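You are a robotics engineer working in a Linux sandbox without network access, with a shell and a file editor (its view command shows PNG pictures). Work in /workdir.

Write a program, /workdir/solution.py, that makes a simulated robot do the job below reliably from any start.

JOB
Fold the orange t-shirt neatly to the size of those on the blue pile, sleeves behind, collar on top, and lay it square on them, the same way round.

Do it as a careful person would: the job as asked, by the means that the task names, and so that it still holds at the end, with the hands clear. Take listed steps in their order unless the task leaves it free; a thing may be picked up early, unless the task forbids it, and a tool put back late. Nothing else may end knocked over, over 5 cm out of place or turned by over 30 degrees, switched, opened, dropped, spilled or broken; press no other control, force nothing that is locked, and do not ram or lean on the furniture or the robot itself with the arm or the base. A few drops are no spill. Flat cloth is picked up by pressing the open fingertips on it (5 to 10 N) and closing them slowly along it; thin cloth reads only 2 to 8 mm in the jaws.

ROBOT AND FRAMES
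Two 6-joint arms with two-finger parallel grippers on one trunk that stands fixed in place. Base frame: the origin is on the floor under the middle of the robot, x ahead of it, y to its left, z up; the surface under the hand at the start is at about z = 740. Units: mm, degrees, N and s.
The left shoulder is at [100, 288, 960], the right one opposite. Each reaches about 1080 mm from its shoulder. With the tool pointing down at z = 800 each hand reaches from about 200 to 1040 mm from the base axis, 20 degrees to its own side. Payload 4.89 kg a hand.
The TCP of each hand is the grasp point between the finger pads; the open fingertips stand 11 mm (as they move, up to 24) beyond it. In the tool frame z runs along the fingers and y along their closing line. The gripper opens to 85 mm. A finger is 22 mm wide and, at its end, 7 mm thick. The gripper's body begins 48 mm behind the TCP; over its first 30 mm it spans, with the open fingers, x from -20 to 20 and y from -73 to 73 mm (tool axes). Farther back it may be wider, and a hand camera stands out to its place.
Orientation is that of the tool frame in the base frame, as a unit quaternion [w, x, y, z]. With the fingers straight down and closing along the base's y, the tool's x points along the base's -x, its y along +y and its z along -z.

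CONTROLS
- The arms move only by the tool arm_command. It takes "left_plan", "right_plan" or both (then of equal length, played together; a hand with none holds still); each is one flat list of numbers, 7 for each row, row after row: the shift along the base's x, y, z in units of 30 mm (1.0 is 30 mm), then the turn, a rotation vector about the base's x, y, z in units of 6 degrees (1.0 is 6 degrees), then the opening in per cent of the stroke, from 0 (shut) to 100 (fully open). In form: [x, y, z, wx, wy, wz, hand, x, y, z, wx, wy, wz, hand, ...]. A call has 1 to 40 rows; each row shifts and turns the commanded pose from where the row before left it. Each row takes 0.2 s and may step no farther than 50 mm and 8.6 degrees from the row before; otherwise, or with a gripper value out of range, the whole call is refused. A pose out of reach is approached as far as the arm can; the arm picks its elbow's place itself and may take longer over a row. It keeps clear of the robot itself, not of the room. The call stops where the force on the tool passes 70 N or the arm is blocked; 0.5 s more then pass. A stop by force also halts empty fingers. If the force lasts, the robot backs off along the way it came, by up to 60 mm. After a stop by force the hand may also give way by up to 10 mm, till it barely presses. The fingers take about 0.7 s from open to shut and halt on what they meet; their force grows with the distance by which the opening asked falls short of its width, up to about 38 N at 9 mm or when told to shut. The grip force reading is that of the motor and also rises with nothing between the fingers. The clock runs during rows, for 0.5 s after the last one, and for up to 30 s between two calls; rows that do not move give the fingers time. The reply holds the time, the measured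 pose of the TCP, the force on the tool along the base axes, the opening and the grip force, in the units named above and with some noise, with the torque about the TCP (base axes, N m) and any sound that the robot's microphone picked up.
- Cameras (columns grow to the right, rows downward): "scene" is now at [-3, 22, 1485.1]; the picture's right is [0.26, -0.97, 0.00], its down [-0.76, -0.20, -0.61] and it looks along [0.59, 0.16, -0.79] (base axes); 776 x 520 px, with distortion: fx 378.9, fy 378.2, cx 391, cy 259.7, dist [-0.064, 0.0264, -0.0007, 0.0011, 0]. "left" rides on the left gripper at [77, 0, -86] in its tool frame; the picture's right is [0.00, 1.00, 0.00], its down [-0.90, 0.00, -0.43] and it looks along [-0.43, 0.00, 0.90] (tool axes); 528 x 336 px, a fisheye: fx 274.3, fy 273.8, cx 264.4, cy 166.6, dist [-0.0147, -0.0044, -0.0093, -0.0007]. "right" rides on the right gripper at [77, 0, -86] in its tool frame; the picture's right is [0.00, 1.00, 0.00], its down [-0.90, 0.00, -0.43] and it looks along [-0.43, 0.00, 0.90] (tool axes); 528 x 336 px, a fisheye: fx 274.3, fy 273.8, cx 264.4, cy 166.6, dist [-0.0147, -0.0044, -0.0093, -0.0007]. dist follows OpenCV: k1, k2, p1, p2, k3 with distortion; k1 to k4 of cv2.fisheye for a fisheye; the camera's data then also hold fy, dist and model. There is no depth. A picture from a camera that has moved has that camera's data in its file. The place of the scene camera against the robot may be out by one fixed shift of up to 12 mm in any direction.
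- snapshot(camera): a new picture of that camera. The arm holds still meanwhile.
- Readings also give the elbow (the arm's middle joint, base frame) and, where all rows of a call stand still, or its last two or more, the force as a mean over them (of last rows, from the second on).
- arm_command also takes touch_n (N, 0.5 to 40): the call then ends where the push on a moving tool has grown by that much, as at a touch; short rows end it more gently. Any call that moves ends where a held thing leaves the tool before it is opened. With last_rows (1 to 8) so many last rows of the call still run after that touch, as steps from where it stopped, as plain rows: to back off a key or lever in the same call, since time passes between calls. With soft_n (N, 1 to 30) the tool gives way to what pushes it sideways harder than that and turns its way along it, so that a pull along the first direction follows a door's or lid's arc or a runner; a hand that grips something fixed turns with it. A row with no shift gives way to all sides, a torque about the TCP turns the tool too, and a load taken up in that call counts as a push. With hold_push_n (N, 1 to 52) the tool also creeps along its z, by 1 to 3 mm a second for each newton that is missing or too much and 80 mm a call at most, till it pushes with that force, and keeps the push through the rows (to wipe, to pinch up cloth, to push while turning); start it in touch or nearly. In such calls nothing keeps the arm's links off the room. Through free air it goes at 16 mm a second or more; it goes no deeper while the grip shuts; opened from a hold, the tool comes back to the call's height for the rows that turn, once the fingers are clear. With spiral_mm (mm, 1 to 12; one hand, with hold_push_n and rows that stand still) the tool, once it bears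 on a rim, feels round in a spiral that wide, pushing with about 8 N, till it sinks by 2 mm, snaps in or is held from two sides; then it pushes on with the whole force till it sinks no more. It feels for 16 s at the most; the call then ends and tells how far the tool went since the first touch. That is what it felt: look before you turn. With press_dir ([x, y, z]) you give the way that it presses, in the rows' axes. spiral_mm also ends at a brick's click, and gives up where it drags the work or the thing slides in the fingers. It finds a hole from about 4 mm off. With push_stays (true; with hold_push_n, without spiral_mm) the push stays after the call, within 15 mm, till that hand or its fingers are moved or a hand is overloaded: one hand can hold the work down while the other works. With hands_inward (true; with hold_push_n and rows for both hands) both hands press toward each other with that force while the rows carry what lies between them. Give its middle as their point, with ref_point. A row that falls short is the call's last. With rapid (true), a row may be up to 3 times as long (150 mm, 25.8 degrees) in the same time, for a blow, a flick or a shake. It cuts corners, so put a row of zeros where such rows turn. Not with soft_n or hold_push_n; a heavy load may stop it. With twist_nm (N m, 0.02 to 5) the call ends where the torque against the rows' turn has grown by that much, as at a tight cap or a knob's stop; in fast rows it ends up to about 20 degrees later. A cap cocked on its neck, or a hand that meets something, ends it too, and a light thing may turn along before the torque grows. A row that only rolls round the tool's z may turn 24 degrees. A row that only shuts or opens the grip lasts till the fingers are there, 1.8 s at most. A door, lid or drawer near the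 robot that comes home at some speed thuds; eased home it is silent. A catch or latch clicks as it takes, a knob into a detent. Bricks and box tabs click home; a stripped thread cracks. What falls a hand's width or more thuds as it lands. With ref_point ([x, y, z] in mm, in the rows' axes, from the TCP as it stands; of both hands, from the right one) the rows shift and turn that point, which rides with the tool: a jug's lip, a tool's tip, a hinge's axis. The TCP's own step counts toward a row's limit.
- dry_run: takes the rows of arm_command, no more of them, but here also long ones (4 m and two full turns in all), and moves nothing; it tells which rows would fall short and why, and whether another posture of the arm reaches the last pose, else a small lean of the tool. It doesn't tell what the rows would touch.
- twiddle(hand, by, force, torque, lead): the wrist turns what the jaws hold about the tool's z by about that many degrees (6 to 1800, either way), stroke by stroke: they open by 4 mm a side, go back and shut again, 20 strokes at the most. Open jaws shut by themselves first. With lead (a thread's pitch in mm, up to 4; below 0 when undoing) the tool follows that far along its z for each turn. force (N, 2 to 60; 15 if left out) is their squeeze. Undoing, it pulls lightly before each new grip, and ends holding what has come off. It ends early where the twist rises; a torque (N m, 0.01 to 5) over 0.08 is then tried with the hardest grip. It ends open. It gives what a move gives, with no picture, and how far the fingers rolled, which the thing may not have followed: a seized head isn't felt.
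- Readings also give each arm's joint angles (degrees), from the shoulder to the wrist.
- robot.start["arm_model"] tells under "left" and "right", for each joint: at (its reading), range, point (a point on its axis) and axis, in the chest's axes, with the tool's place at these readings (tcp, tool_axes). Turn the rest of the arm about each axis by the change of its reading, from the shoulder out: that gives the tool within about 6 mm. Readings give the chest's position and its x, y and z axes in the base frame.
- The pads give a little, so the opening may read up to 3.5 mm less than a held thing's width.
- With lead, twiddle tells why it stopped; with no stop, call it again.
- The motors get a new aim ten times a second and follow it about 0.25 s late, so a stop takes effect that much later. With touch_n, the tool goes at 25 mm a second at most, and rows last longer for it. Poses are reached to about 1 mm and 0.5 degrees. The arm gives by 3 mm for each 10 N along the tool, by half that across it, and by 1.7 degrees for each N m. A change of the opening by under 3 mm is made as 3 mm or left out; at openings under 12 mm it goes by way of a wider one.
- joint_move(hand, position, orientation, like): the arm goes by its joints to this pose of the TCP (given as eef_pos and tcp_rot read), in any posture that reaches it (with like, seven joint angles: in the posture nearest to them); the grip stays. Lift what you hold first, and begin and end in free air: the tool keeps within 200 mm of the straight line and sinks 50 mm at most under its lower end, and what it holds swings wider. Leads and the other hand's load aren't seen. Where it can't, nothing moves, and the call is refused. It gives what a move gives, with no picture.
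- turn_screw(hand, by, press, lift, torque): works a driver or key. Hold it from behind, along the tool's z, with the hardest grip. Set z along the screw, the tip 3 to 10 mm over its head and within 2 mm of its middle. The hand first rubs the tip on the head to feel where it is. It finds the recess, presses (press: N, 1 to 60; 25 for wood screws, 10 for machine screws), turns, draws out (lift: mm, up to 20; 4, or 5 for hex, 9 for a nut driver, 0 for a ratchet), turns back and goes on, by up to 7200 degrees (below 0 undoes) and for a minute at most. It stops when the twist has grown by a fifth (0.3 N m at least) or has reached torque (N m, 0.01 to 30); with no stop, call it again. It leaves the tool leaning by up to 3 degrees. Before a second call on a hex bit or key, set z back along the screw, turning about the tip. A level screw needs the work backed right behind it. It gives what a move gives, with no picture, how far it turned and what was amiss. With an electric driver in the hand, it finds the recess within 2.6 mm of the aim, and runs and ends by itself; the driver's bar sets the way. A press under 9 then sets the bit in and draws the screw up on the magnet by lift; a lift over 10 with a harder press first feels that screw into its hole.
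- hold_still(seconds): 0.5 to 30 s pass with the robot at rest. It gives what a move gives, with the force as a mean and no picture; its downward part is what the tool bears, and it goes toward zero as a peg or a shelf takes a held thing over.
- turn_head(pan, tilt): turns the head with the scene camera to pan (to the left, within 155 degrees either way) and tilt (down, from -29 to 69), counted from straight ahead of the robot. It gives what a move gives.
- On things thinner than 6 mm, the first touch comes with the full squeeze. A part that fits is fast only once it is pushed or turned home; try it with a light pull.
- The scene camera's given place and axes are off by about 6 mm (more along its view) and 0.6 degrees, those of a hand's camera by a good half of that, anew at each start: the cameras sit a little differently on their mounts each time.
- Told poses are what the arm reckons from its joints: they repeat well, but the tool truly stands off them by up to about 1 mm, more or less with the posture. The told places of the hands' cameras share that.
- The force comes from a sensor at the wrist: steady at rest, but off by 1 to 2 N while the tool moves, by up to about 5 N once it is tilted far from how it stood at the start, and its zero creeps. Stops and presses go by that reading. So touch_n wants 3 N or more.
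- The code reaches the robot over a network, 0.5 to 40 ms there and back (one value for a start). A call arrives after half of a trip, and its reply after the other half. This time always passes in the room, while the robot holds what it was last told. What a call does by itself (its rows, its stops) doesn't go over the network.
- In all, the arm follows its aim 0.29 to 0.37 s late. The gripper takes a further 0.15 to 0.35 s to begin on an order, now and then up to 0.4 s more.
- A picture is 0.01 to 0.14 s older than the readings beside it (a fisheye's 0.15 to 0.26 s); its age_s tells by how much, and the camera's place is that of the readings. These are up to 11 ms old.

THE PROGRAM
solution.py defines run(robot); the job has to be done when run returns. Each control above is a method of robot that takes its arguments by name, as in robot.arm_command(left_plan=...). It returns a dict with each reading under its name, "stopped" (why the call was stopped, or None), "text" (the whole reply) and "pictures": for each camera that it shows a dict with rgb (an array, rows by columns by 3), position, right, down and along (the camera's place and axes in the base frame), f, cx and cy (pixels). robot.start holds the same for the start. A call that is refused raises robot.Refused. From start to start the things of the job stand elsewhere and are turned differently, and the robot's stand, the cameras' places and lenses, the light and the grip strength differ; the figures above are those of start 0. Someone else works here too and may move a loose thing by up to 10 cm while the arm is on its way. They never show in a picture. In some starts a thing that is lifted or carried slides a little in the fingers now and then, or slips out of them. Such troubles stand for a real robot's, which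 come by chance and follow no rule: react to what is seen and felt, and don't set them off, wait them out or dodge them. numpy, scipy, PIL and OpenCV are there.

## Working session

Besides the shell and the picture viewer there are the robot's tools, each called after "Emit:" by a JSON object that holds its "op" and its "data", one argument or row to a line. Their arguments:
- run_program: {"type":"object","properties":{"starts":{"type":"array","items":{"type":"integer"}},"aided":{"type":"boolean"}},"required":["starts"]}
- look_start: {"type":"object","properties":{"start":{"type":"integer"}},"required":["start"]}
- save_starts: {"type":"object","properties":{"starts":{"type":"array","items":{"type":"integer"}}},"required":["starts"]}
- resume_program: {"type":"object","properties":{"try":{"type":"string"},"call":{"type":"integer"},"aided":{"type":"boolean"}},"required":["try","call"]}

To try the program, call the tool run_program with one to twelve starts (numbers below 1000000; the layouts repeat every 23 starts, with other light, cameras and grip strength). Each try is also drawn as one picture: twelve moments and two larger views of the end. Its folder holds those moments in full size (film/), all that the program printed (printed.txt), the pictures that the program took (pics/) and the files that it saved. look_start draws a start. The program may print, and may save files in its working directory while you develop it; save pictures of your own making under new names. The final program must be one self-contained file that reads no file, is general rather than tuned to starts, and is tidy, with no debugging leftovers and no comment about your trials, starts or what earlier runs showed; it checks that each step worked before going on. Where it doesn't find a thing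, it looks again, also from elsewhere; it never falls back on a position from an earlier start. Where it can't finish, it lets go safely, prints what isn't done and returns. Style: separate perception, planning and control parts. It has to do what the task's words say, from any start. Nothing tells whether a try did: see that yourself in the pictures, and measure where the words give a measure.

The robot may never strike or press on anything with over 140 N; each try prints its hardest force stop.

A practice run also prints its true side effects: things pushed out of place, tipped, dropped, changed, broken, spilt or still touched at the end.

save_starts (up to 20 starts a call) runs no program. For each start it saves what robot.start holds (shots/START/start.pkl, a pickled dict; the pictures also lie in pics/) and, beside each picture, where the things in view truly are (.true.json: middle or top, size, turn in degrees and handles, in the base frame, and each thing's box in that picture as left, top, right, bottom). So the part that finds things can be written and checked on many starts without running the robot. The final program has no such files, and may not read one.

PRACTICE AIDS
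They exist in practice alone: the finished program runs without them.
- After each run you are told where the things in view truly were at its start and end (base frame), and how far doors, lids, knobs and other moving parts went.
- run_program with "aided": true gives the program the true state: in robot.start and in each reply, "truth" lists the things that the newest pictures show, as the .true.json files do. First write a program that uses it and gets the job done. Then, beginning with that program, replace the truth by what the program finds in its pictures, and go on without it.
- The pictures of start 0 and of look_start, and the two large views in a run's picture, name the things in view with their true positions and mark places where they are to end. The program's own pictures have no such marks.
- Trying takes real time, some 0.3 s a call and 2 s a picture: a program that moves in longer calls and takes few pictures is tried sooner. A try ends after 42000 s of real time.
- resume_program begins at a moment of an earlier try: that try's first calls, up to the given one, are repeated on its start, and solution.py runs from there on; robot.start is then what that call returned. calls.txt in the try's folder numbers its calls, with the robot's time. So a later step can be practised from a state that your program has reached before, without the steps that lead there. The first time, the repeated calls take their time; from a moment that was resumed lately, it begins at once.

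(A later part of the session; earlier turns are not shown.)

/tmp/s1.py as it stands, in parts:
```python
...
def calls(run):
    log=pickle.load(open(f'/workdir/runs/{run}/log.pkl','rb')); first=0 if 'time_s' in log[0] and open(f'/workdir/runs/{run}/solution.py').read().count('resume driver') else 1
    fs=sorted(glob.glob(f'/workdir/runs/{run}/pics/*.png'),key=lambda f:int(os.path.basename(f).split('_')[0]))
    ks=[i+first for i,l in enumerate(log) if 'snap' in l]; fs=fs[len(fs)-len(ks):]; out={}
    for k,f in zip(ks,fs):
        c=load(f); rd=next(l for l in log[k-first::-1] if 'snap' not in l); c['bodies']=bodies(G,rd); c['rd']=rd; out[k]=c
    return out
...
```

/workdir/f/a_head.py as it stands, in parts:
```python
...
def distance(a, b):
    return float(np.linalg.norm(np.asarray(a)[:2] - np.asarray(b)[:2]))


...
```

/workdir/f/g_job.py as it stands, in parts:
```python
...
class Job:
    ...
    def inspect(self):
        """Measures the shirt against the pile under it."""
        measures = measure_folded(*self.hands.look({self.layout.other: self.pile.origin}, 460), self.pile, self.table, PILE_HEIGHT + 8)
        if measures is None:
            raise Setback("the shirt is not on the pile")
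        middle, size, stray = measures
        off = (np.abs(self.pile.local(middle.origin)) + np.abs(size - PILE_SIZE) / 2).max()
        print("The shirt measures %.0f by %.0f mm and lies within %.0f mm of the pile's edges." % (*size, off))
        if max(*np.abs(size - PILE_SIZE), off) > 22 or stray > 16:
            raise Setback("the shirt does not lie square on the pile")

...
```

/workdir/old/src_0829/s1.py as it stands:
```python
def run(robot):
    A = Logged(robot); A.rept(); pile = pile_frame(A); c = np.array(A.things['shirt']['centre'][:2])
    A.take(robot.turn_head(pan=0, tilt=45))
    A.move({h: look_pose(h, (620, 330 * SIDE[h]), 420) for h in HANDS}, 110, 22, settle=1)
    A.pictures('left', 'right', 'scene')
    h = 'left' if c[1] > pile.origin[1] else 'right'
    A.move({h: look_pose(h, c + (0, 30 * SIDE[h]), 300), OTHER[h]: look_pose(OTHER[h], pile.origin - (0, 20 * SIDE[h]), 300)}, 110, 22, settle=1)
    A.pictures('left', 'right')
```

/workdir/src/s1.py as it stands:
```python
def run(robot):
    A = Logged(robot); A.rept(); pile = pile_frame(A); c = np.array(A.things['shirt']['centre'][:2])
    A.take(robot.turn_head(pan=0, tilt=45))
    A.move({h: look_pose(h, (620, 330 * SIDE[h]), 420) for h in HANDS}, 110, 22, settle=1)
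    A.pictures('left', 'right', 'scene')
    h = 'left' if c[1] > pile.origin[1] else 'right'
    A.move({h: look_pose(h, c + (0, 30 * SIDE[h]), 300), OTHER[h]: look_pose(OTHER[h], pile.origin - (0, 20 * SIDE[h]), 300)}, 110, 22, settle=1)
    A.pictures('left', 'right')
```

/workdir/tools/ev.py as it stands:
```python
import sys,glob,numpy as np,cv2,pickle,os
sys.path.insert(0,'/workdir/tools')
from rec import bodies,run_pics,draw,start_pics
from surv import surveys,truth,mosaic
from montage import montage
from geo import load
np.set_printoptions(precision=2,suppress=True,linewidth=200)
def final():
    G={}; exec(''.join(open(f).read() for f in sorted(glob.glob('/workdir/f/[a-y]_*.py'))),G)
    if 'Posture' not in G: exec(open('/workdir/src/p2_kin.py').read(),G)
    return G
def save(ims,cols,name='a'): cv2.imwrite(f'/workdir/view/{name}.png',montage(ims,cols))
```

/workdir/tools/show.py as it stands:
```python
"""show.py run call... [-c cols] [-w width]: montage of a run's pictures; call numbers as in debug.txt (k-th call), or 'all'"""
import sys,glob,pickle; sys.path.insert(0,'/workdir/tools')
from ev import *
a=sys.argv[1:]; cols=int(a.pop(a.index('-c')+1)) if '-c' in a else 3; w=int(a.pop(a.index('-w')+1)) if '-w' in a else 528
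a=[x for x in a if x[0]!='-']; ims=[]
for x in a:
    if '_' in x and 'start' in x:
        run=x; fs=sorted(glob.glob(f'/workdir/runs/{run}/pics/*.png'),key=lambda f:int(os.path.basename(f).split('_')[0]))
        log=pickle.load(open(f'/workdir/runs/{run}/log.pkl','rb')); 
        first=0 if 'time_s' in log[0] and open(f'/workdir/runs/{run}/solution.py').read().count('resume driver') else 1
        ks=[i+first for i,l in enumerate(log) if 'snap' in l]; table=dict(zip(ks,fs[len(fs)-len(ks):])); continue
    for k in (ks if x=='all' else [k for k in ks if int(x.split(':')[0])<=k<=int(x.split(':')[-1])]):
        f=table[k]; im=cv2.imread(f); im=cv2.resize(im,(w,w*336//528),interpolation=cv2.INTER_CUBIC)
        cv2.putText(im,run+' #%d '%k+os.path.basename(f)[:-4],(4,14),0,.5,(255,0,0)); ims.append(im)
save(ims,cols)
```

```bash
cd /workdir && for r in runs/0{16,21,22,23,24,25,26,27,28,29}_*; do echo $r $(grep -c find_sleeves $r/debug.txt) $(grep -c "find_sleeves None" $r/debug.txt) "|" $(grep -h ">>>" $r/debug.txt | sed 's/>>> Setback: the//; s/The shirt measures/M/' | cut -c1-32 | tr '\n' ';'); done
```

```text
runs/016_start13 1 0 | >>> M 229 by 233 mm and lies wit;
runs/016_start8 3 1 | halved shirt does not lie flat.; halved shirt does not lie flat.; shirt did not open out.;>>> Not done: the shirt does not;
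runs/021_start27 3 1 | shirt's collar does not lie fla; shirt's collar does not lie fla; shirt did not open out.;>>> Not done: the shirt does not;
runs/021_start30 1 1 | cloth slipped out of the left h; cloth slipped out of the right ; shirt did not open out.;>>> Not done: the shirt does not;
runs/022_start26 0 0 | cloth's tip is not where it was; cloth's tip is not where it was;>>> Not done: the shirt does not;
runs/022_start34 1 0 | >>> M 234 by 223 mm and lies wit;
runs/023_start26 3 1 | shirt did not open out.; halved shirt does not lie flat.; cloth's edge is not where it wa;>>> cut;
runs/023_start30 1 0 | >>> M 233 by 214 mm and lies wit;
runs/024_start47 3 0 | cloth's tip is not where it was; cloth's tip is not where it was; cloth's tip is not where it was; cloth's tip is not where it was;>>> cut;
runs/024_start50 1 0 | >>> span 315.0 1 0.7990880174747;>>> edge width 511 neck [34;>>> short width 409 neck [20;>>> zig width 407 neck [53;>>> short width 366 neck [26;>>> edgelow width 371 neck [26;>>> diag width 298 neck [63;>>> edgehigh width 374 neck [71;>>> bounce width 358 neck [47;>>> edge width 388 neck [25;>>> zig width 342 neck [46;>>> diag width 284 neck [58;>>> edgelow width 370 neck [24;>>> edgehigh width 373 neck [70;>>> edge width 376 neck [22;>>> edge width 377 neck [22;>>> front False match 0.75286072;>>> M 213 by 203 mm and lies wit; shirt does not lie square on th;>>> cut;
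runs/025_start19 |
runs/026_start65 2 0 | halved shirt does not lie flat.;>>> M 238 by 190 mm and lies wit;>>> pat [ 0.1 -0.2 0.6];>>> pat [ 0.1 -0.7 0.5];>>> pat [ 0.5 -0.2 0.6];>>> pat [ 0.3 -0.3 1. ];>>> pat [ 0.5 -0.2 0.7];>>> pat [0.3 0.2 0.6];>>> near False [ 270.92503098 1; shirt does not lie square on th;>>> cut;
runs/026_start70 2 0 | folded shirt measures 240 by 18; halved shirt does not lie flat.;>>> cut;
runs/027_start43 1 0 | >>> M 236 by 223 mm and lies wit;
runs/027_start59 1 0 | >>> M 244 by 235 mm and lies wit;
runs/028_start33 1 0 | >>> M 239 by 215 mm and lies wit;
runs/028_start44 1 0 | >>> M 240 by 222 mm and lies wit;
runs/028_start46 1 0 | >>> M 234 by 213 mm and lies wit;
runs/028_start49 2 1 | shirt did not open out.;>>> M 230 by 210 mm and lies wit;
runs/029_start37 5 4 | >>> M 245 by 204 mm and lies wit;>>> Setback: forced.; shirt did not open out.; shirt did not open out.; shirt did not open out.; shirt did not open out.;>>> cut;
runs/029_start38 3 1 | shirt hung doubled.; shirt did not open out.; shirt lies face up.;>>> M 236 by 223 mm and lies wit;
runs/029_start39 1 0 | >>> M 241 by 211 mm and lies wit;
runs/029_start41 7 4 | shirt did not open out.; shirt did not open out.; shirt did not open out.; shirt did not open out.; shirt lies face up.; shirt lies face up.;>>> M 240 by 230 mm and lies wit;
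runs/029_start45 1 0 | >>> M 236 by 219 mm and lies wit;
runs/029_start48 0 0 | shirt is not seen clearly.; shirt is not seen clearly.; shirt is not seen clearly.; shirt is not seen clearly.; shirt is not seen clearly.; shirt is not seen clearly.; shirt is not seen clearly.; shirt is not seen clearly.;>>> Not done: the shirt does not;
runs/029_start52 3 0 | cloth's tip is not where it was; cloth's tip is not where it was; cloth's tip is not where it was; cloth's tip is not where it was; cloth's tip is not where it was; cloth's tip is not where it was; cloth's tip is not where it was; cloth's tip is not where it was;>>> Not done: the shirt does not;
runs/029_start53 4 2 | >>> M 237 by 212 mm and lies wit;>>> Setback: forced.; shirt did not open out.; shirt did not open out.; cloth slipped out of the left h;>>> cut;grep: runs/025_start19/debug.txt: No such file or directory
grep: runs/025_start19/debug.txt: No such file or directory
grep: runs/025_start19/debug.txt: No such file or directory
```

```bash
cd /workdir && python3 tools/show.py 029_start41 8:100 -c 4 -w 480; sed -n 14,48p runs/029_start41/debug.txt | cut -c1-210
```

```text
#12 take_corner/pinch t10.2 W44  | [521,450,1059] y-0 l0 F[0.0,-0.4,0.0] w85.2 | [901,-65,744] y-27 l3 F[0.5,-0.1,2.3] w40.5
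#13 take_corner/pinch t11.6 W85  | [520,450,1060] y-0 l0 F[0.0,-0.4,0.3] w85.2 | [901,-66,744] y-27 l3 F[-0.5,-1.1,6.8] w3.2
#14 take_opposite_corner/lay_rope t14.7 W203  | [520,450,1060] y0 l0 F[0.2,0.0,0.1] w85.2 | [570,134,1337] y-90 l27 F[0.2,0.7,-0.4] w3.2
#15 take_opposite_corner/lay_rope t20.1 W372  | [606,73,1067] y0 l13 F[-1.0,0.7,-0.3] w85.2 | [571,-396,760] y-90 l0 F[-0.3,0.1,0.1] w3.2
      truth [[526,-173,741],[632,55,747],[578,41,741],[614,-364,741]] neck [511.0, -125.0, 742.0] top 785.0
#17 take_opposite_corner/pinch t22.3 W449  | [597,39,822] y-111 l0 F[-0.1,0.0,0.6] w40.5 | [571,-396,760] y-90 l0 F[0.0,0.2,0.3] w3.2
      truth [[526,-173,741],[632,55,747],[578,41,741],[615,-364,741]] neck [511.0, -125.0, 742.0] top 785.0
      aim [596.9,38.4] [12.0,1.7]
#19 take_opposite_corner/pinch t24.0 W507  | [610,40,744] y-111 l0 F[0.1,-0.5,4.3] w40.5 | [571,-396,760] y-90 l0 F[0.1,0.4,0.0] w3.2
#20 take_opposite_corner/pinch t25.5 W561  | [610,40,745] y-111 l0 F[-2.0,-0.3,11.3] w6.5 | [571,-396,760] y-90 l0 F[0.3,0.3,-0.1] w3.2
#21 lay/hang t27.7 W620  | [404,148,1105] y-90 l0 F[0.2,-0.3,-0.2] w4.8 | [405,-280,1110] y-90 l0 F[0.2,0.2,-0.6] w3.2
#22 hang/tauten t28.5 W636  | [405,160,1110] y-90 l0 F[0.2,-0.7,-0.9] w4.8 | [405,-292,1111] y-90 l0 F[0.2,0.6,0.3] w3.2
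#23 hang/tauten t29.3 W650  | [405,172,1110] y-90 l0 F[0.1,-1.9,0.0] w4.8 | [405,-305,1110] y-90 l0 F[0.2,1.3,-0.1] w3.2
#24 take_sleeves/lay t32.7 W717  | [775,172,754] y-90 l0 F[-0.8,-1.4,1.0] w4.8 | [775,-305,754] y-90 l0 F[-0.1,1.0,0.1] w3.2
#25 take_sleeves/release t34.8 W765  | [783,181,864] y-90 l0 F[0.0,0.1,-0.1] w24.0 | [775,-305,754] y-90 l0 F[0.2,0.5,0.1] w3.2
#26 take_sleeves/look t36.6 W808  | [611,1,1138] y1 l11 F[-0.9,-0.4,-0.3] w85.2 | [775,-306,754] y-90 l0 F[0.6,0.2,-0.1] w3.2
      truth [[598,-62,742],[805,188,746],[750,170,743],[748,-317,748]] neck [613.0, -74.0, 749.0] top 778.0
      find_skirt (F(859,-104,175.0),0.037)
      find_sleeves None
>>> Setback: the shirt did not open out.
#28 take_opposite_corner/lay_rope t39.8 W891  | [520,450,1059] y-0 l0 F[-0.2,-0.3,0.4] w85.2 | [569,134,1340] y-90 l27 F[-0.4,-0.2,-0.3] w3.2
#29 take_opposite_corner/lay_rope t45.4 W1037  | [606,74,1067] y-0 l13 F[-0.8,0.6,-0.6] w85.2 | [571,-397,760] y-90 l0 F[0.2,0.3,0.6] w3.2
      truth [[520,-123,742],[674,79,742],[634,73,742],[610,-360,741]] neck [510.0, -122.0, 754.0] top 778.0
#31 take_opposite_corner/pinch t47.5 W1095  | [652,58,822] y-107 l0 F[-0.3,-0.4,0.6] w40.5 | [571,-397,760] y-90 l0 F[0.4,0.1,0.7] w3.2
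      aim [651.6,58.0] [10.9,5.9]
#33 take_opposite_corner/pinch t49.2 W1140  | [662,64,742] y-107 l0 F[0.0,0.2,1.6] w40.5 | [571,-397,760] y-90 l0 F[0.5,0.4,0.5] w3.2
#34 take_opposite_corner/pinch t50.6 W1176  | [662,64,743] y-107 l0 F[-0.9,0.6,7.1] w5.6 | [571,-397,760] y-90 l0 F[0.5,0.2,0.3] w3.2
#35 lay/hang t53.0 W1239  | [405,164,1106] y-90 l0 F[-0.1,-0.5,-0.1] w5.6 | [405,-296,1110] y-90 l0 F[0.2,0.0,-0.3] w3.2
#36 hang/tauten t53.8 W1259  | [405,176,1110] y-90 l0 F[-0.4,-1.5,-0.3] w5.6 | [405,-308,1110] y-90 l0 F[0.3,1.3,-0.6] w3.2
#37 take_sleeves/lay t57.2 W1368  | [775,176,754] y-90 l0 F[-0.6,-1.0,-0.3] w5.6 | [775,-309,753] y-90 l0 F[-0.1,0.8,0.3] w3.2
#38 take_sleeves/release t59.0 W1432  | [783,184,865] y-90 l0 F[-0.2,-0.5,-0.5] w23.6 | [775,-309,754] y-90 l0 F[0.3,0.3,0.0] w3.2
#39 take_sleeves/look t60.8 W1485  | [612,1,1137] y0 l11 F[-0.2,0.7,-0.1] w85.2 | [775,-309,755] y-90 l0 F[-0.1,0.2,0.2] w3.2
      truth [[581,-79,744],[790,186,744],[755,176,741],[750,-314,741]] neck [626.0, -69.0, 746.0] top 776.0
      find_skirt (F(859,-111,175.0),0.0375)
      find_sleeves None
```

View /workdir/view/a.png

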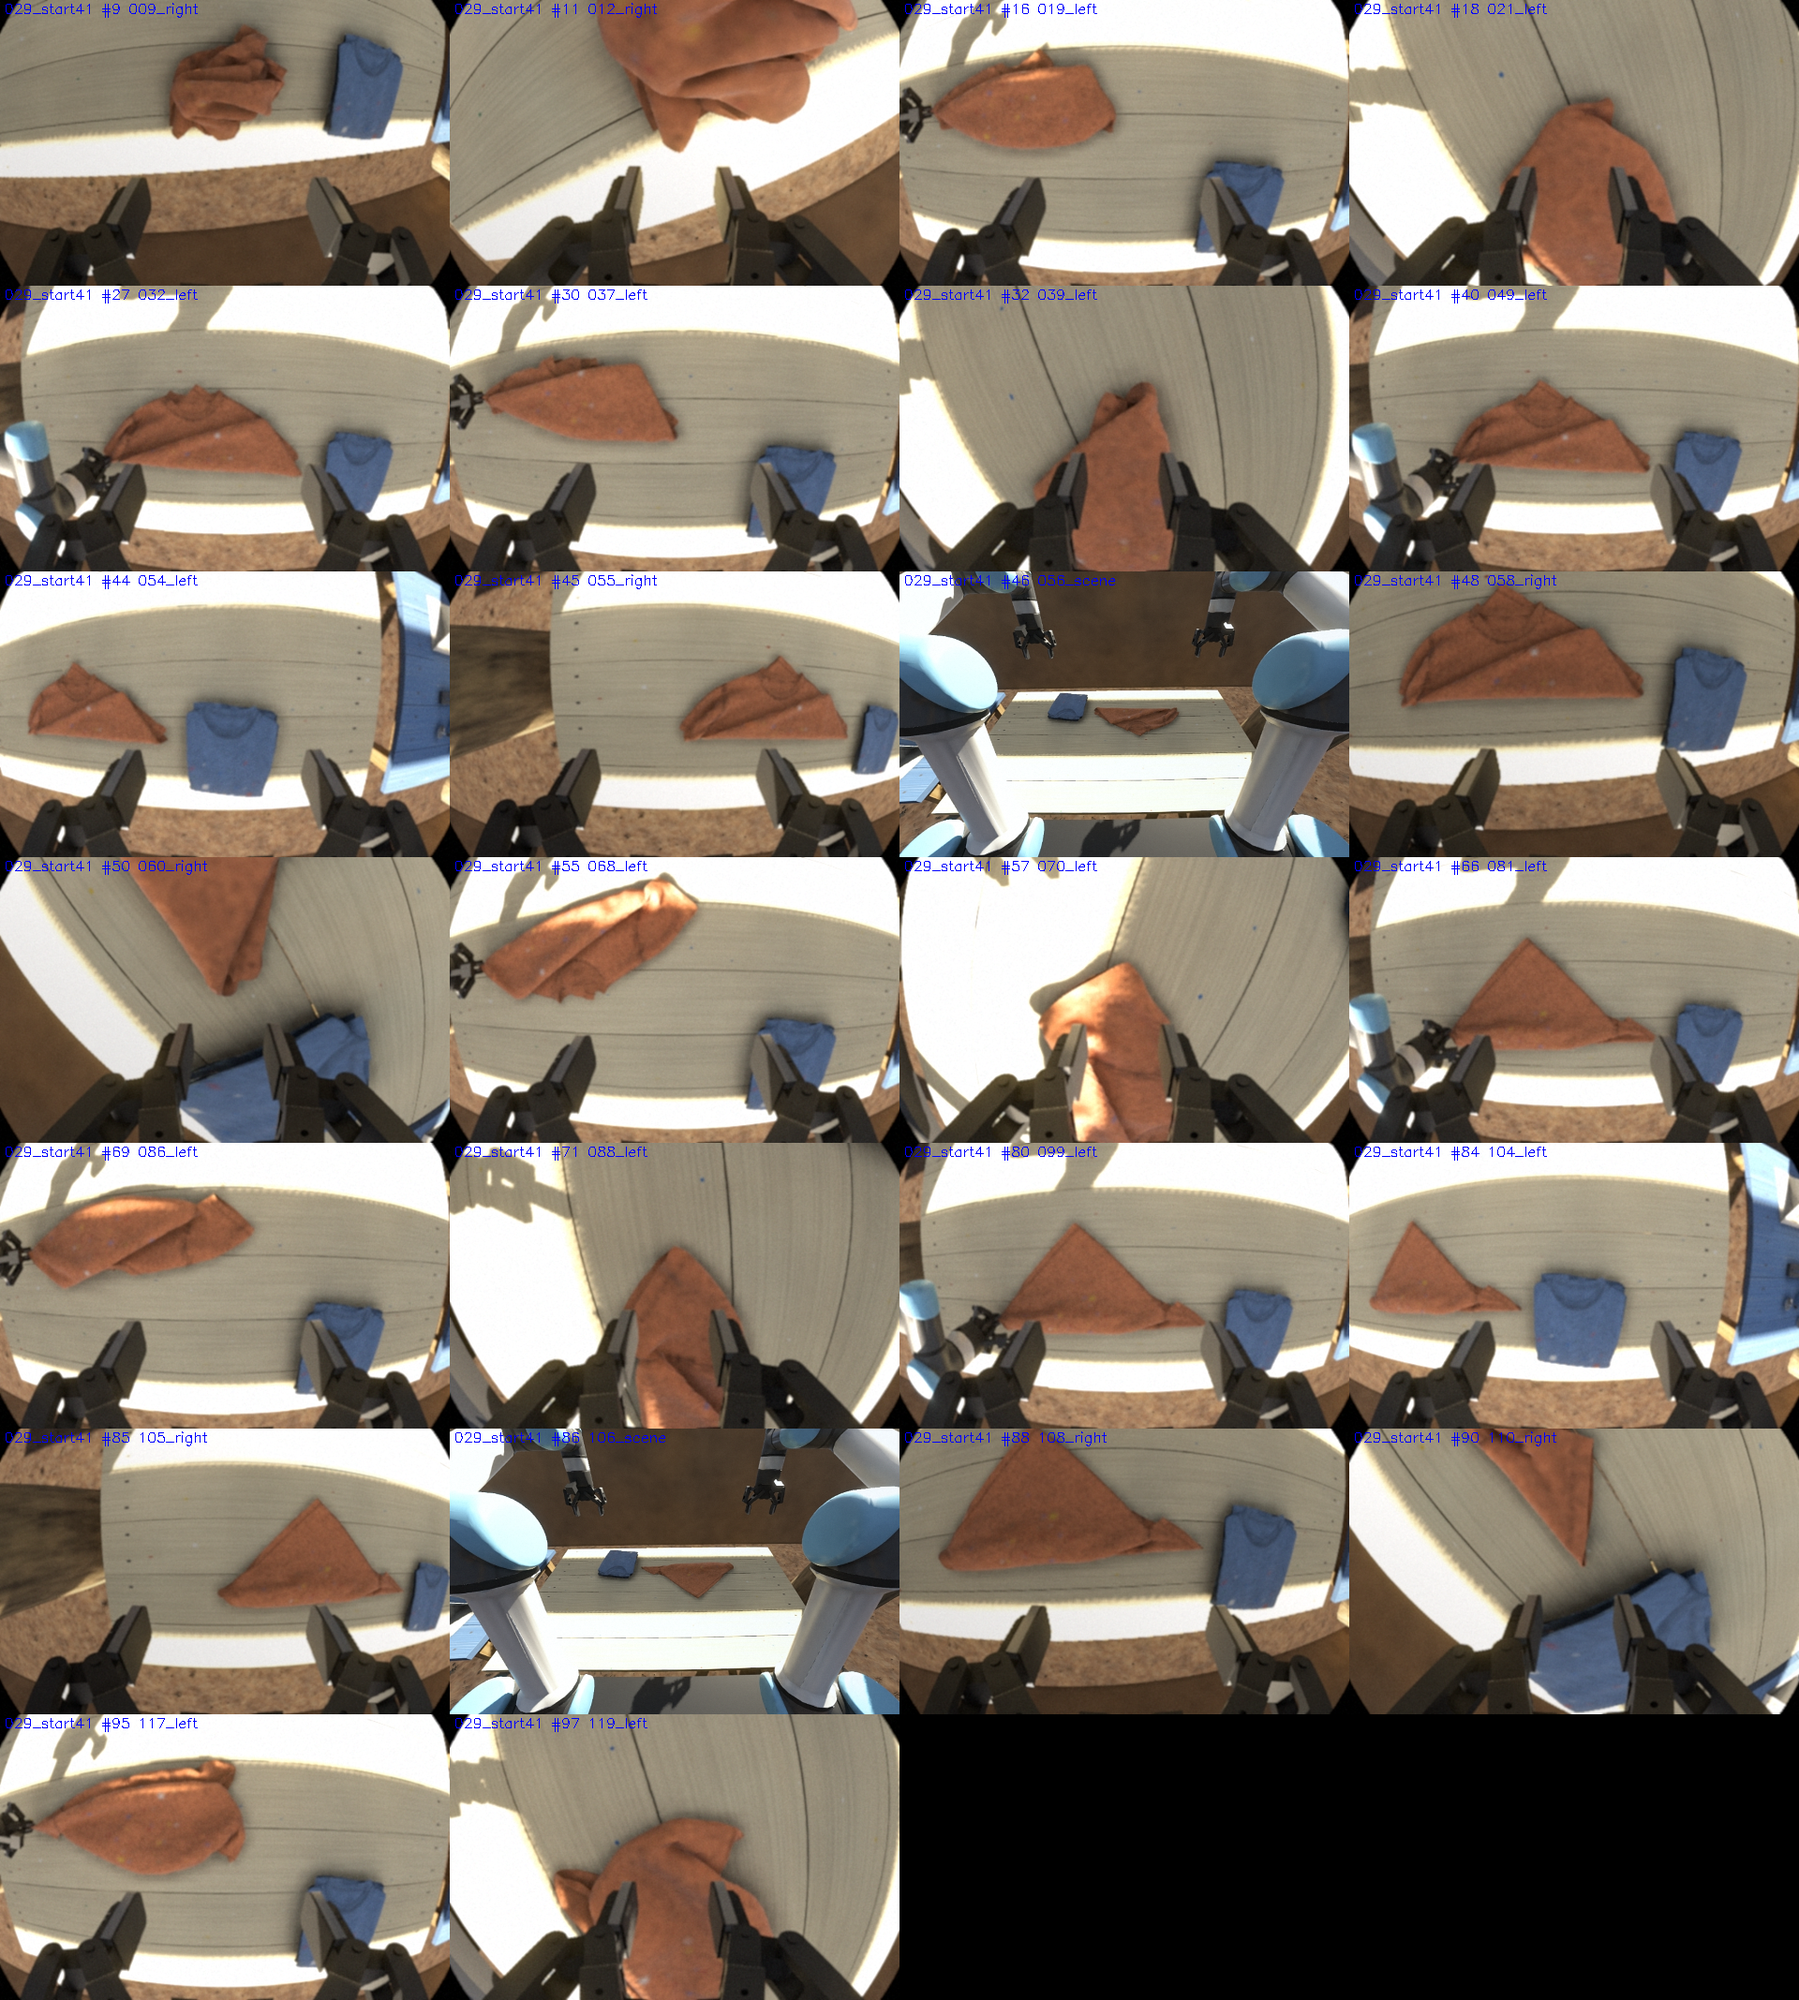

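```bash
cd /tmp && cat > t5.py <<'E'
from s1 import *
import json
ims=[]
for d in sorted(glob.glob('/workdir/runs/0[12]*')):
    run=os.path.basename(d)
    if not os.path.exists(d+'/debug.txt') or 'find_sleeves' not in open(d+'/debug.txt').read(): continue
    L=open(d+'/debug.txt').read().split('\n'); C=None
    for i,l in enumerate(L):
        if 'find_sleeves' not in l: continue
        j=max(k for k in range(i) if 'take_sleeves/lay' in L[k]); t=[x for x in L[j:i] if 'truth' in x]
        if not t: continue
        cs=np.array(json.loads(t[-1].split()[1])); tips=[np.array(json.loads(x)) for x in re.findall(r'\| (\[[-\d,]+\])',L[j])]; ws=re.findall(r' w([\d.]+)',L[j])
        j0=max(k for k in range(j) if 'take_opposite_corner/pinch' in L[k]); w0=re.findall(r' w([\d.]+)',L[j0])
        span=distance(*tips); names='H0 H1 S1 S0'.split()
        held=[' '.join('%s:%d'%(names[k],distance(c,tp)) for k,c in enumerate(cs) if distance(c,tp)<80) for tp in tips]
        k=int(L[max(k for k in range(i) if L[k][:1]=='#')].split()[0][1:])+1
        print(run,k,'FAIL' if 'None' in l else 'ok  ','span %d'%span,w0,ws,held)
        if 'None' in l and 'start41' not in run:
            C=C or calls(run); im=C[k]['rgb'][...,::-1].copy(); cv2.putText(im,run+' #%d'%k,(4,14),0,.5,(255,0,0)); ims.append(im)
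save(ims,3)
E
python3 t5.py
```

```text
016_start13 27 ok   span 454 ['6.5', '4.0'] ['6.5', '4.0'] ['S0:10', 'S1:18']
016_start8 27 ok   span 473 ['6.4', '3.6'] ['6.4', '3.6'] ['S1:18', 'S0:25']
016_start8 88 ok   span 513 ['4.4', '4.0'] ['4.0', '4.0'] ['S1:14', 'S0:8']
016_start8 153 FAIL span 429 ['4.4', '4.0'] ['3.6', '4.0'] ['S1:42', 'S0:33']
021_start27 27 ok   span 453 ['4.8', '4.8'] ['4.4', '3.1'] ['S0:3', 'H1:5']
021_start27 75 ok   span 540 ['3.7', '4.1'] ['3.1', '3.7'] ['S0:29', 'H1:27']
021_start27 126 FAIL span 545 ['4.1', '4.1'] ['4.1', '3.7'] ['S0:17', 'H1:79']
021_start30 59 FAIL span 540 ['3.8', '3.8'] ['3.8', '4.5'] ['', 'H0:17']
022_start34 27 ok   span 461 ['3.7', '6.0'] ['3.7', '4.4'] ['S0:26', 'S1:8']
023_start26 26 FAIL span 431 ['5.3', '4.1'] ['5.3', '3.1'] ['S0:9', 'H1:11 S1:58']
023_start26 40 ok   span 464 ['5.3', '4.8'] ['5.3', '4.1'] ['S0:7', 'H1:15']
023_start26 90 ok   span 526 ['4.1', '3.6'] ['4.1', '3.1'] ['S0:3', 'S1:24']
023_start30 27 ok   span 452 ['4.5', '3.5'] ['3.8', '3.5'] ['H1:12', 'S0:19']
024_start47 28 ok   span 487 ['4.8', '4.5'] ['4.8', '3.8'] ['S0:16', 'S1:11']
024_start47 49 ok   span 473 ['4.8', '4.5'] ['4.8', '3.8'] ['S0:15', 'S1:10']
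024_start47 76 ok   span 474 ['4.8', '3.8'] ['4.8', '3.5'] ['S0:17', 'S1:9']
024_start50 26 ok   span 411 ['4.8', '4.8'] ['4.8', '3.2'] ['S0:1', 'H1:5']
026_start65 28 ok   span 470 ['4.3', '5.1'] ['3.9', '3.9'] ['S0:15', 'S1:10']
026_start65 81 ok   span 557 ['3.5', '3.5'] ['3.5', '2.0'] ['S0:17', 'H1:23']
026_start70 27 ok   span 436 ['6.4', '5.6'] ['6.4', '5.2'] ['S0:10', 'S1:32']
026_start70 97 ok   span 521 ['4.8', '4.0'] ['4.8', '4.0'] ['H0:16', 'S1:22']
027_start43 26 ok   span 448 ['3.2', '2.8'] ['2.8', '2.8'] ['H1:11', 'S0:10']
027_start59 27 ok   span 478 ['4.3', '3.6'] ['4.3', '3.6'] ['S0:16', 'S1:2']
028_start33 28 ok   span 484 ['6.1', '3.0'] ['5.3', '3.0'] ['S1:7', 'S0:32']
028_start44 26 ok   span 461 ['3.2', '2.8'] ['2.0', '2.8'] ['H1:12', 'S0:54']
028_start46 29 ok   span 487 ['6.5', '4.7'] ['6.5', '4.0'] ['S0:12', 'S1:9']
028_start49 26 FAIL span 403 ['5.2', '6.8'] ['5.2', '5.6'] ['S0:13', 'H1:54 S1:20']
028_start49 39 ok   span 444 ['5.2', '5.6'] ['5.2', '4.8'] ['S0:17', 'S1:27']
029_start37 26 ok   span 405 ['4.1', '6.0'] ['4.1', '6.0'] ['S0:26', 'H1:35']
029_start37 135 FAIL span 502 ['4.1', '4.1'] ['4.1', '3.6'] ['H0:9 H1:7', '']
029_start37 149 FAIL span 511 ['4.1', '4.1'] ['4.1', '4.1'] ['H0:8 H1:7', '']
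029_start37 175 FAIL span 466 ['2.7', '4.4'] ['2.7', '4.4'] ['', 'H0:13']
029_start37 188 FAIL span 452 ['2.7', '3.6'] ['2.7', '3.6'] ['', 'H0:13']
029_start38 42 FAIL span 495 ['3.6', '6.4'] ['3.6', '6.0'] ['S1:11', 'H0:42 S0:30']
029_start38 55 ok   span 504 ['3.6', '4.4'] ['3.6', '4.0'] ['S1:11', 'S0:6']
029_start38 105 ok   span 508 ['3.6', '4.0'] ['3.6', '3.2'] ['S0:17', 'H1:7']
029_start39 26 ok   span 439 ['4.8', '2.6'] ['4.8', '2.6'] ['S0:11', 'H1:6']
029_start41 27 FAIL span 477 ['6.5', '3.2'] ['4.8', '3.2'] ['H1:34 S1:25', 'S0:29']
029_start41 40 FAIL span 485 ['5.6', '3.2'] ['5.6', '3.2'] ['H1:18 S1:20', 'S0:25']
029_start41 66 FAIL span 539 ['3.6', '5.3'] ['3.6', '5.3'] ['S0:10', 'H1:15 S1:1']
029_start41 80 FAIL span 540 ['4.4', '5.3'] ['4.4', '5.3'] ['S0:7', 'H1:16 S1:2']
029_start41 106 ok   span 528 ['6.5', '3.2'] ['4.4', '3.2'] ['H1:24', 'S0:8']
029_start41 157 ok   span 531 ['4.8', '4.1'] ['4.4', '4.1'] ['S0:8', 'S1:13']
029_start41 210 ok   span 530 ['2.7', '4.1'] ['2.7', '4.4'] ['S1:3', 'S0:15']
029_start45 27 ok   span 459 ['5.2', '4.4'] ['5.2', '4.4'] ['S0:8', 'S1:16']
029_start52 27 ok   span 478 ['5.3', '4.4'] ['5.3', '3.9'] ['S0:15', '']
029_start52 56 ok   span 463 ['4.8', '4.8'] ['4.8', '3.9'] ['S0:15', 'S1:52']
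029_start52 77 ok   span 439 ['4.8', '5.3'] ['4.8', '4.4'] ['S0:15', 'S1:8']
029_start53 27 ok   span 473 ['4.1', '4.1'] ['4.1', '4.1'] ['H1:8', 'S0:8']
029_start53 142 FAIL span 507 ['4.1', '3.6'] ['3.6', '3.6'] ['S0:20', 'H1:20 S1:12']
029_start53 155 FAIL span 514 ['4.4', '3.6'] ['3.6', '3.6'] ['S0:12', 'H1:21 S1:12']
029_start53 180 ok   span 494 ['5.6', '4.4'] ['4.4', '4.4'] ['S1:12', 'S0:21']
```

View /workdir/view/a.png

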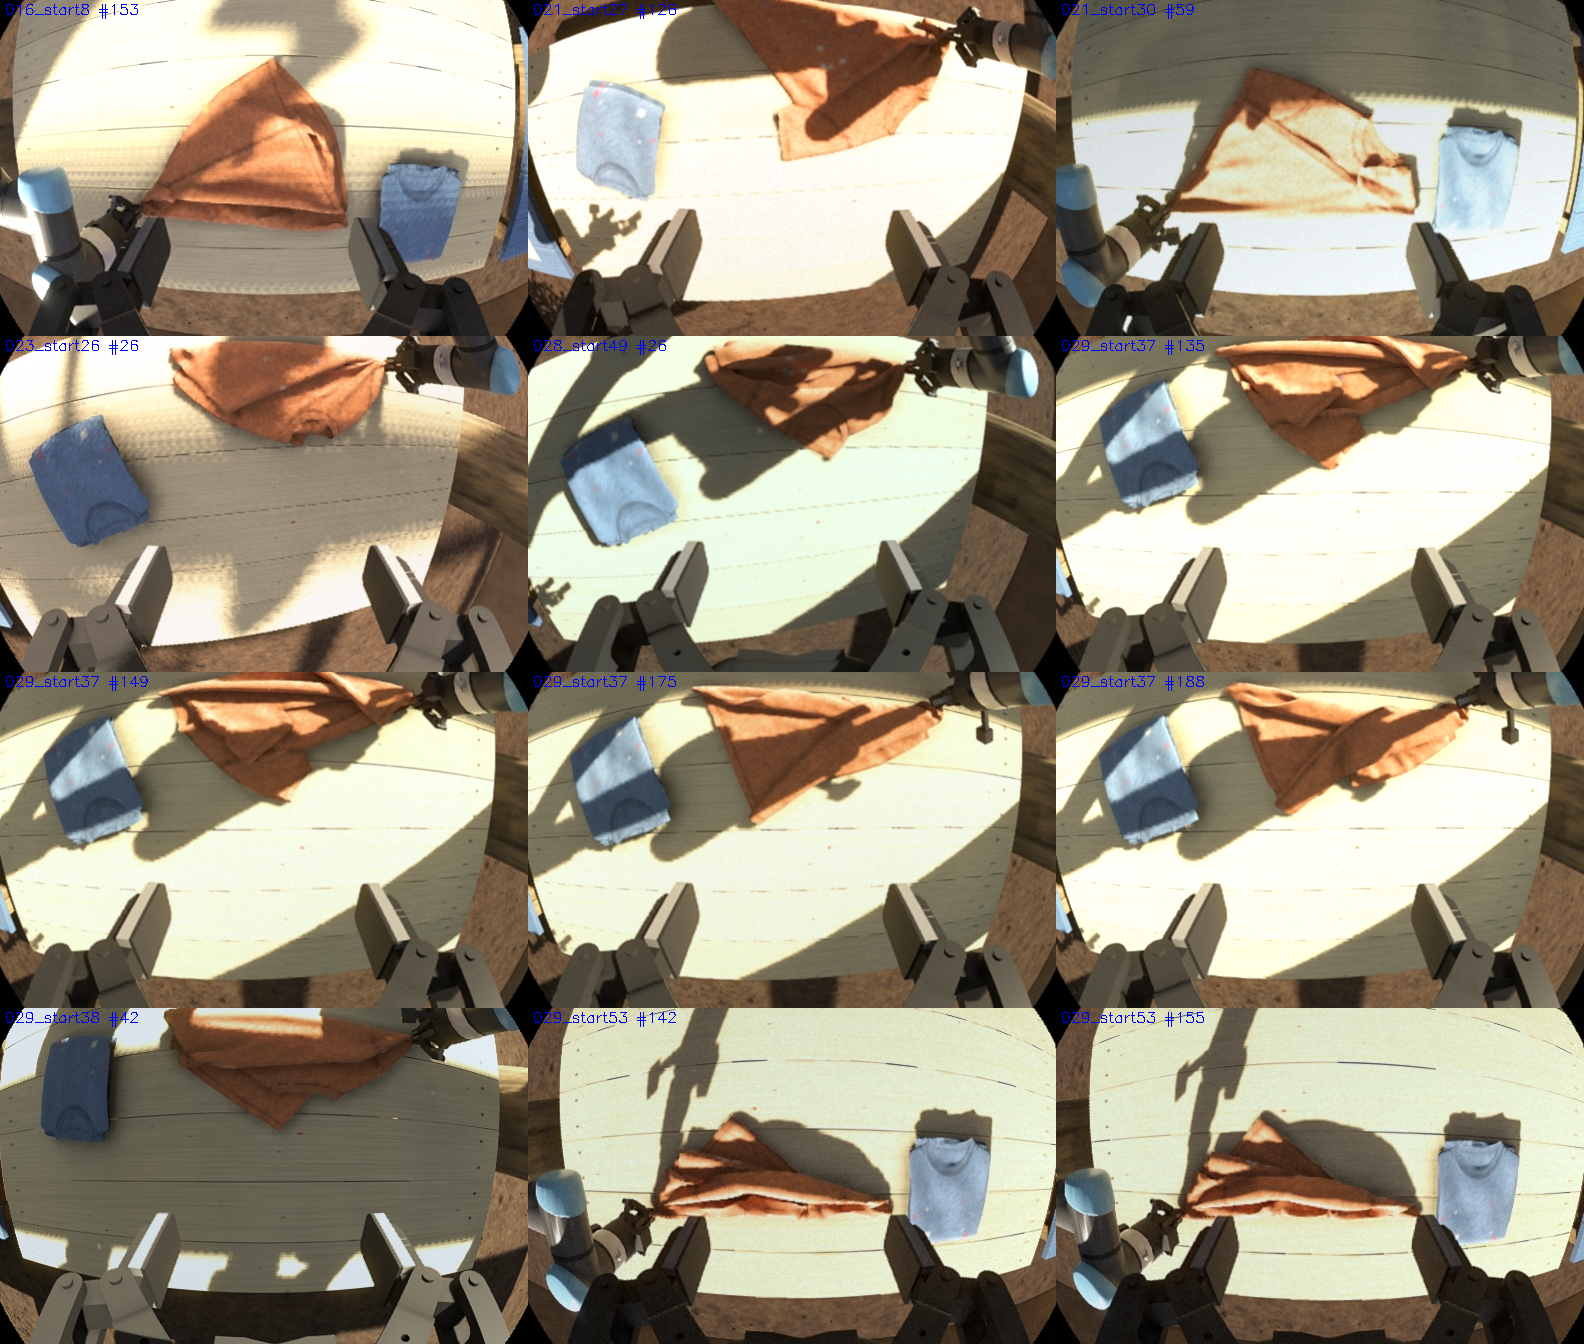

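```bash
cd /workdir && awk '/^#178 /,0' runs/029_start53/debug.txt | cut -c1-200; python3 tools/show.py 029_start53 100:112 178:230 -c 4 -w 480
```

```text
#178 take_sleeves/release t276.0 W5256  | [784,163,864] y-90 l0 F[-0.2,0.5,-0.1] w23.6 | [775,-340,755] y-90 l0 F[0.3,0.1,-0.1] w4.4
#179 take_sleeves/look t277.8 W5292  | [611,-26,1137] y-0 l12 F[-0.1,0.5,0.4] w85.2 | [775,-340,755] y-90 l0 F[0.6,-0.1,-0.2] w4.4
      truth [[429,-238,746],[449,102,751],[770,165,747],[776,-361,755]] neck [683.0, -102.0, 746.0] top 774.0
      find_skirt (F(902,-88,176.9),0.751)
      find_sleeves {l:([775.5,153.5],[0.0,1.0]),r:([775.2,-339.6],[-0.0,-1.0])}
#181 take_sleeves/pinch t280.0 W5338  | [776,137,821] y-90 l0 F[0.1,0.2,0.5] w40.5 | [775,-340,755] y-90 l0 F[0.3,-1.1,1.4] w4.4
      truth [[429,-238,746],[449,102,751],[770,165,748],[776,-361,755]] neck [683.0, -103.0, 746.0] top 774.0
      aim [775.5,136.5] [-4.5,13.5]
#183 take_sleeves/pinch t281.7 W5381  | [771,150,742] y-90 l0 F[-0.4,0.6,0.5] w40.5 | [775,-340,755] y-90 l0 F[0.4,-1.0,0.9] w4.4
#184 take_sleeves/pinch t283.1 W5419  | [771,150,743] y-90 l0 F[-1.6,0.2,5.5] w4.8 | [775,-340,755] y-90 l0 F[0.5,-0.4,0.8] w4.4
#185 lay/hang t285.2 W5477  | [835,120,1148] y-90 l15 F[-0.4,-0.2,-0.4] w4.8 | [834,-305,1150] y-90 l6 F[0.7,-1.1,-0.1] w4.4
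#186 hang/tauten t286.1 W5496  | [836,131,1149] y-90 l12 F[-0.2,0.2,-0.6] w4.8 | [836,-318,1150] y-90 l6 F[0.3,-0.7,0.6] w4.4
#187 hang/tauten t287.1 W5519  | [835,145,1150] y-90 l12 F[-0.3,-0.4,0.0] w4.8 | [834,-330,1149] y-90 l6 F[0.4,-1.0,-0.3] w4.4
#188 hang/tauten t287.9 W5537  | [834,157,1151] y-90 l12 F[-0.1,-0.9,-0.4] w4.8 | [836,-343,1151] y-90 l6 F[0.1,0.3,-0.4] w4.4
#189 take_hem/lay t291.5 W5626  | [426,157,753] y-90 l0 F[0.5,-0.3,0.2] w4.8 | [425,-343,754] y-90 l0 F[1.4,0.6,0.4] w4.4
#190 take_hem/release t293.6 W5660  | [417,166,864] y-90 l0 F[-0.5,-0.1,0.1] w23.6 | [416,-351,864] y-90 l0 F[0.3,0.0,-0.1] w23.6
#191 take_hem/look t295.6 W5665  | [671,48,1117] y0 l12 F[0.0,0.6,0.5] w85.2 | [681,-228,1116] y-0 l13 F[-0.1,0.6,1.0] w85.2
      truth [[763,-237,742],[736,93,745],[412,172,741],[408,-358,754]] neck [477.0, -101.0, 742.0] top 767.0
      find_skirt (F(286,-107,365.5),0.757)
#194 take_hem/pinch t298.1 W5672  | [723,101,822] y6 l0 F[-0.5,0.5,0.1] w31.3 | [753,-227,822] y6 l0 F[0.6,0.0,0.6] w31.3
      aim [722.4,100.7] [-1.2,1.9]
      aim [754.0,-226.8] [-6.3,-7.6]
#197 take_hem/pinch t299.9 W5688  | [721,103,743] y6 l0 F[-0.4,0.7,4.1] w31.3 | [748,-234,743] y6 l0 F[0.2,-1.1,3.0] w31.3
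#198 take_hem/pinch t301.4 W5717  | [722,102,744] y6 l1 F[-0.2,-1.2,5.2] w2.0 | [749,-233,743] y6 l0 F[0.7,0.6,6.8] w2.4
      folding_place F(705,-93,180.0)
#199 fold_in_half/hang t303.9 W5762  | [874,60,1247] y0 l35 F[-0.8,0.5,-0.8] w2.0 | [875,-247,1247] y0 l27 F[-0.1,-2.9,0.0] w2.4
#200 hang/tauten t304.8 W5776  | [875,65,1249] y-0 l36 F[-0.9,0.2,-0.5] w2.0 | [875,-250,1250] y-0 l27 F[-0.2,-2.0,-0.5] w2.4
#201 hang/tauten t305.6 W5790  | [875,70,1250] y-0 l36 F[-0.5,0.0,-0.5] w2.0 | [875,-255,1250] y0 l27 F[-0.9,-1.3,0.3] w2.4
#202 fold_in_half t311.9 W5900  | [506,70,895] y62 l12 F[-0.3,-0.2,0.2] w2.0 | [506,-255,895] y-62 l12 F[-0.1,0.9,0.3] w2.4
      truth [[509,-263,896],[510,83,886],[561,131,741],[608,-349,746]] neck [706.0, -92.0, 742.0] top 905.0
      find_collar (F(717,-93,180.6),0.77)
#205 fold_in_half t315.7 W6005  | [681,69,755] y0 l0 F[-0.5,-0.1,0.9] w2.0 | [680,-256,754] y0 l0 F[0.6,0.5,0.3] w2.4
#206 fold_in_half/release t317.7 W6048  | [686,81,865] y-0 l0 F[-0.1,0.4,0.1] w24.0 | [686,-267,864] y0 l0 F[0.7,-0.4,-0.3] w24.5
      seam_depth -0.00588
#207 take_cuffs/look t319.2 W6052  | [622,42,1066] y0 l13 F[-0.9,0.7,0.5] w85.2 | [622,-227,1067] y0 l13 F[0.5,0.6,-0.4] w84.8
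      truth [[691,-265,745],[696,69,742],[564,131,741],[608,-352,745]] neck [711.0, -93.0, 742.0] top 770.0
      find_halved (F(705,-91,180.2),0.729)
      find_cuff ([549.1,128.0],[-0.5,0.9])
      find_cuff ([550.9,-324.7],[-0.5,-0.9])
#210 take_cuffs/pinch t321.0 W6061  | [554,120,823] y27 l0 F[-0.1,0.7,0.4] w31.3 | [555,-317,822] y-31 l0 F[1.0,-0.3,0.2] w30.8
      aim [552.9,120.4] [0.5,-0.9]
      aim [555.3,-317.4] [0.0,0.0]
#213 take_cuffs/pinch t322.8 W6089  | [553,119,745] y27 l0 F[-1.1,-0.1,8.7] w31.3 | [556,-317,743] y-31 l0 F[-0.1,-1.0,1.9] w30.8
#214 take_cuffs/pinch t324.3 W6132  | [554,120,745] y27 l0 F[0.8,-0.9,8.8] w0.9 | [557,-317,743] y-31 l0 F[-0.1,0.3,6.5] w2.7
#215 fold_sides t326.7 W6211  | [554,120,745] y27 l0 F[0.2,-1.3,8.8] w0.9 | [563,-68,753] y31 l0 F[0.5,-0.9,0.5] w2.7
#216 fold_sides/release t329.1 W6292  | [554,120,746] y27 l0 F[0.8,-0.4,8.2] w0.9 | [536,-23,863] y31 l0 F[0.8,-0.8,-0.3] w23.6
#217 fold_sides t331.7 W6374  | [555,120,745] y27 l0 F[-0.1,0.6,9.9] w0.9 | [624,-520,1037] y0 l13 F[0.7,1.0,-0.4] w85.2
#218 fold_sides t334.3 W6452  | [561,-98,762] y-26 l33 F[-0.7,0.9,0.3] w0.3 | [623,-520,1037] y0 l13 F[0.6,0.5,0.5] w85.2
>>> Setback: the cloth slipped out of the left hand.
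#219 recover/release t336.6 W6500  | [552,-89,872] y-26 l33 F[-0.9,0.9,-0.5] w24.5 | [624,-520,1037] y0 l13 F[0.7,0.6,0.5] w85.2
>>> cut
```

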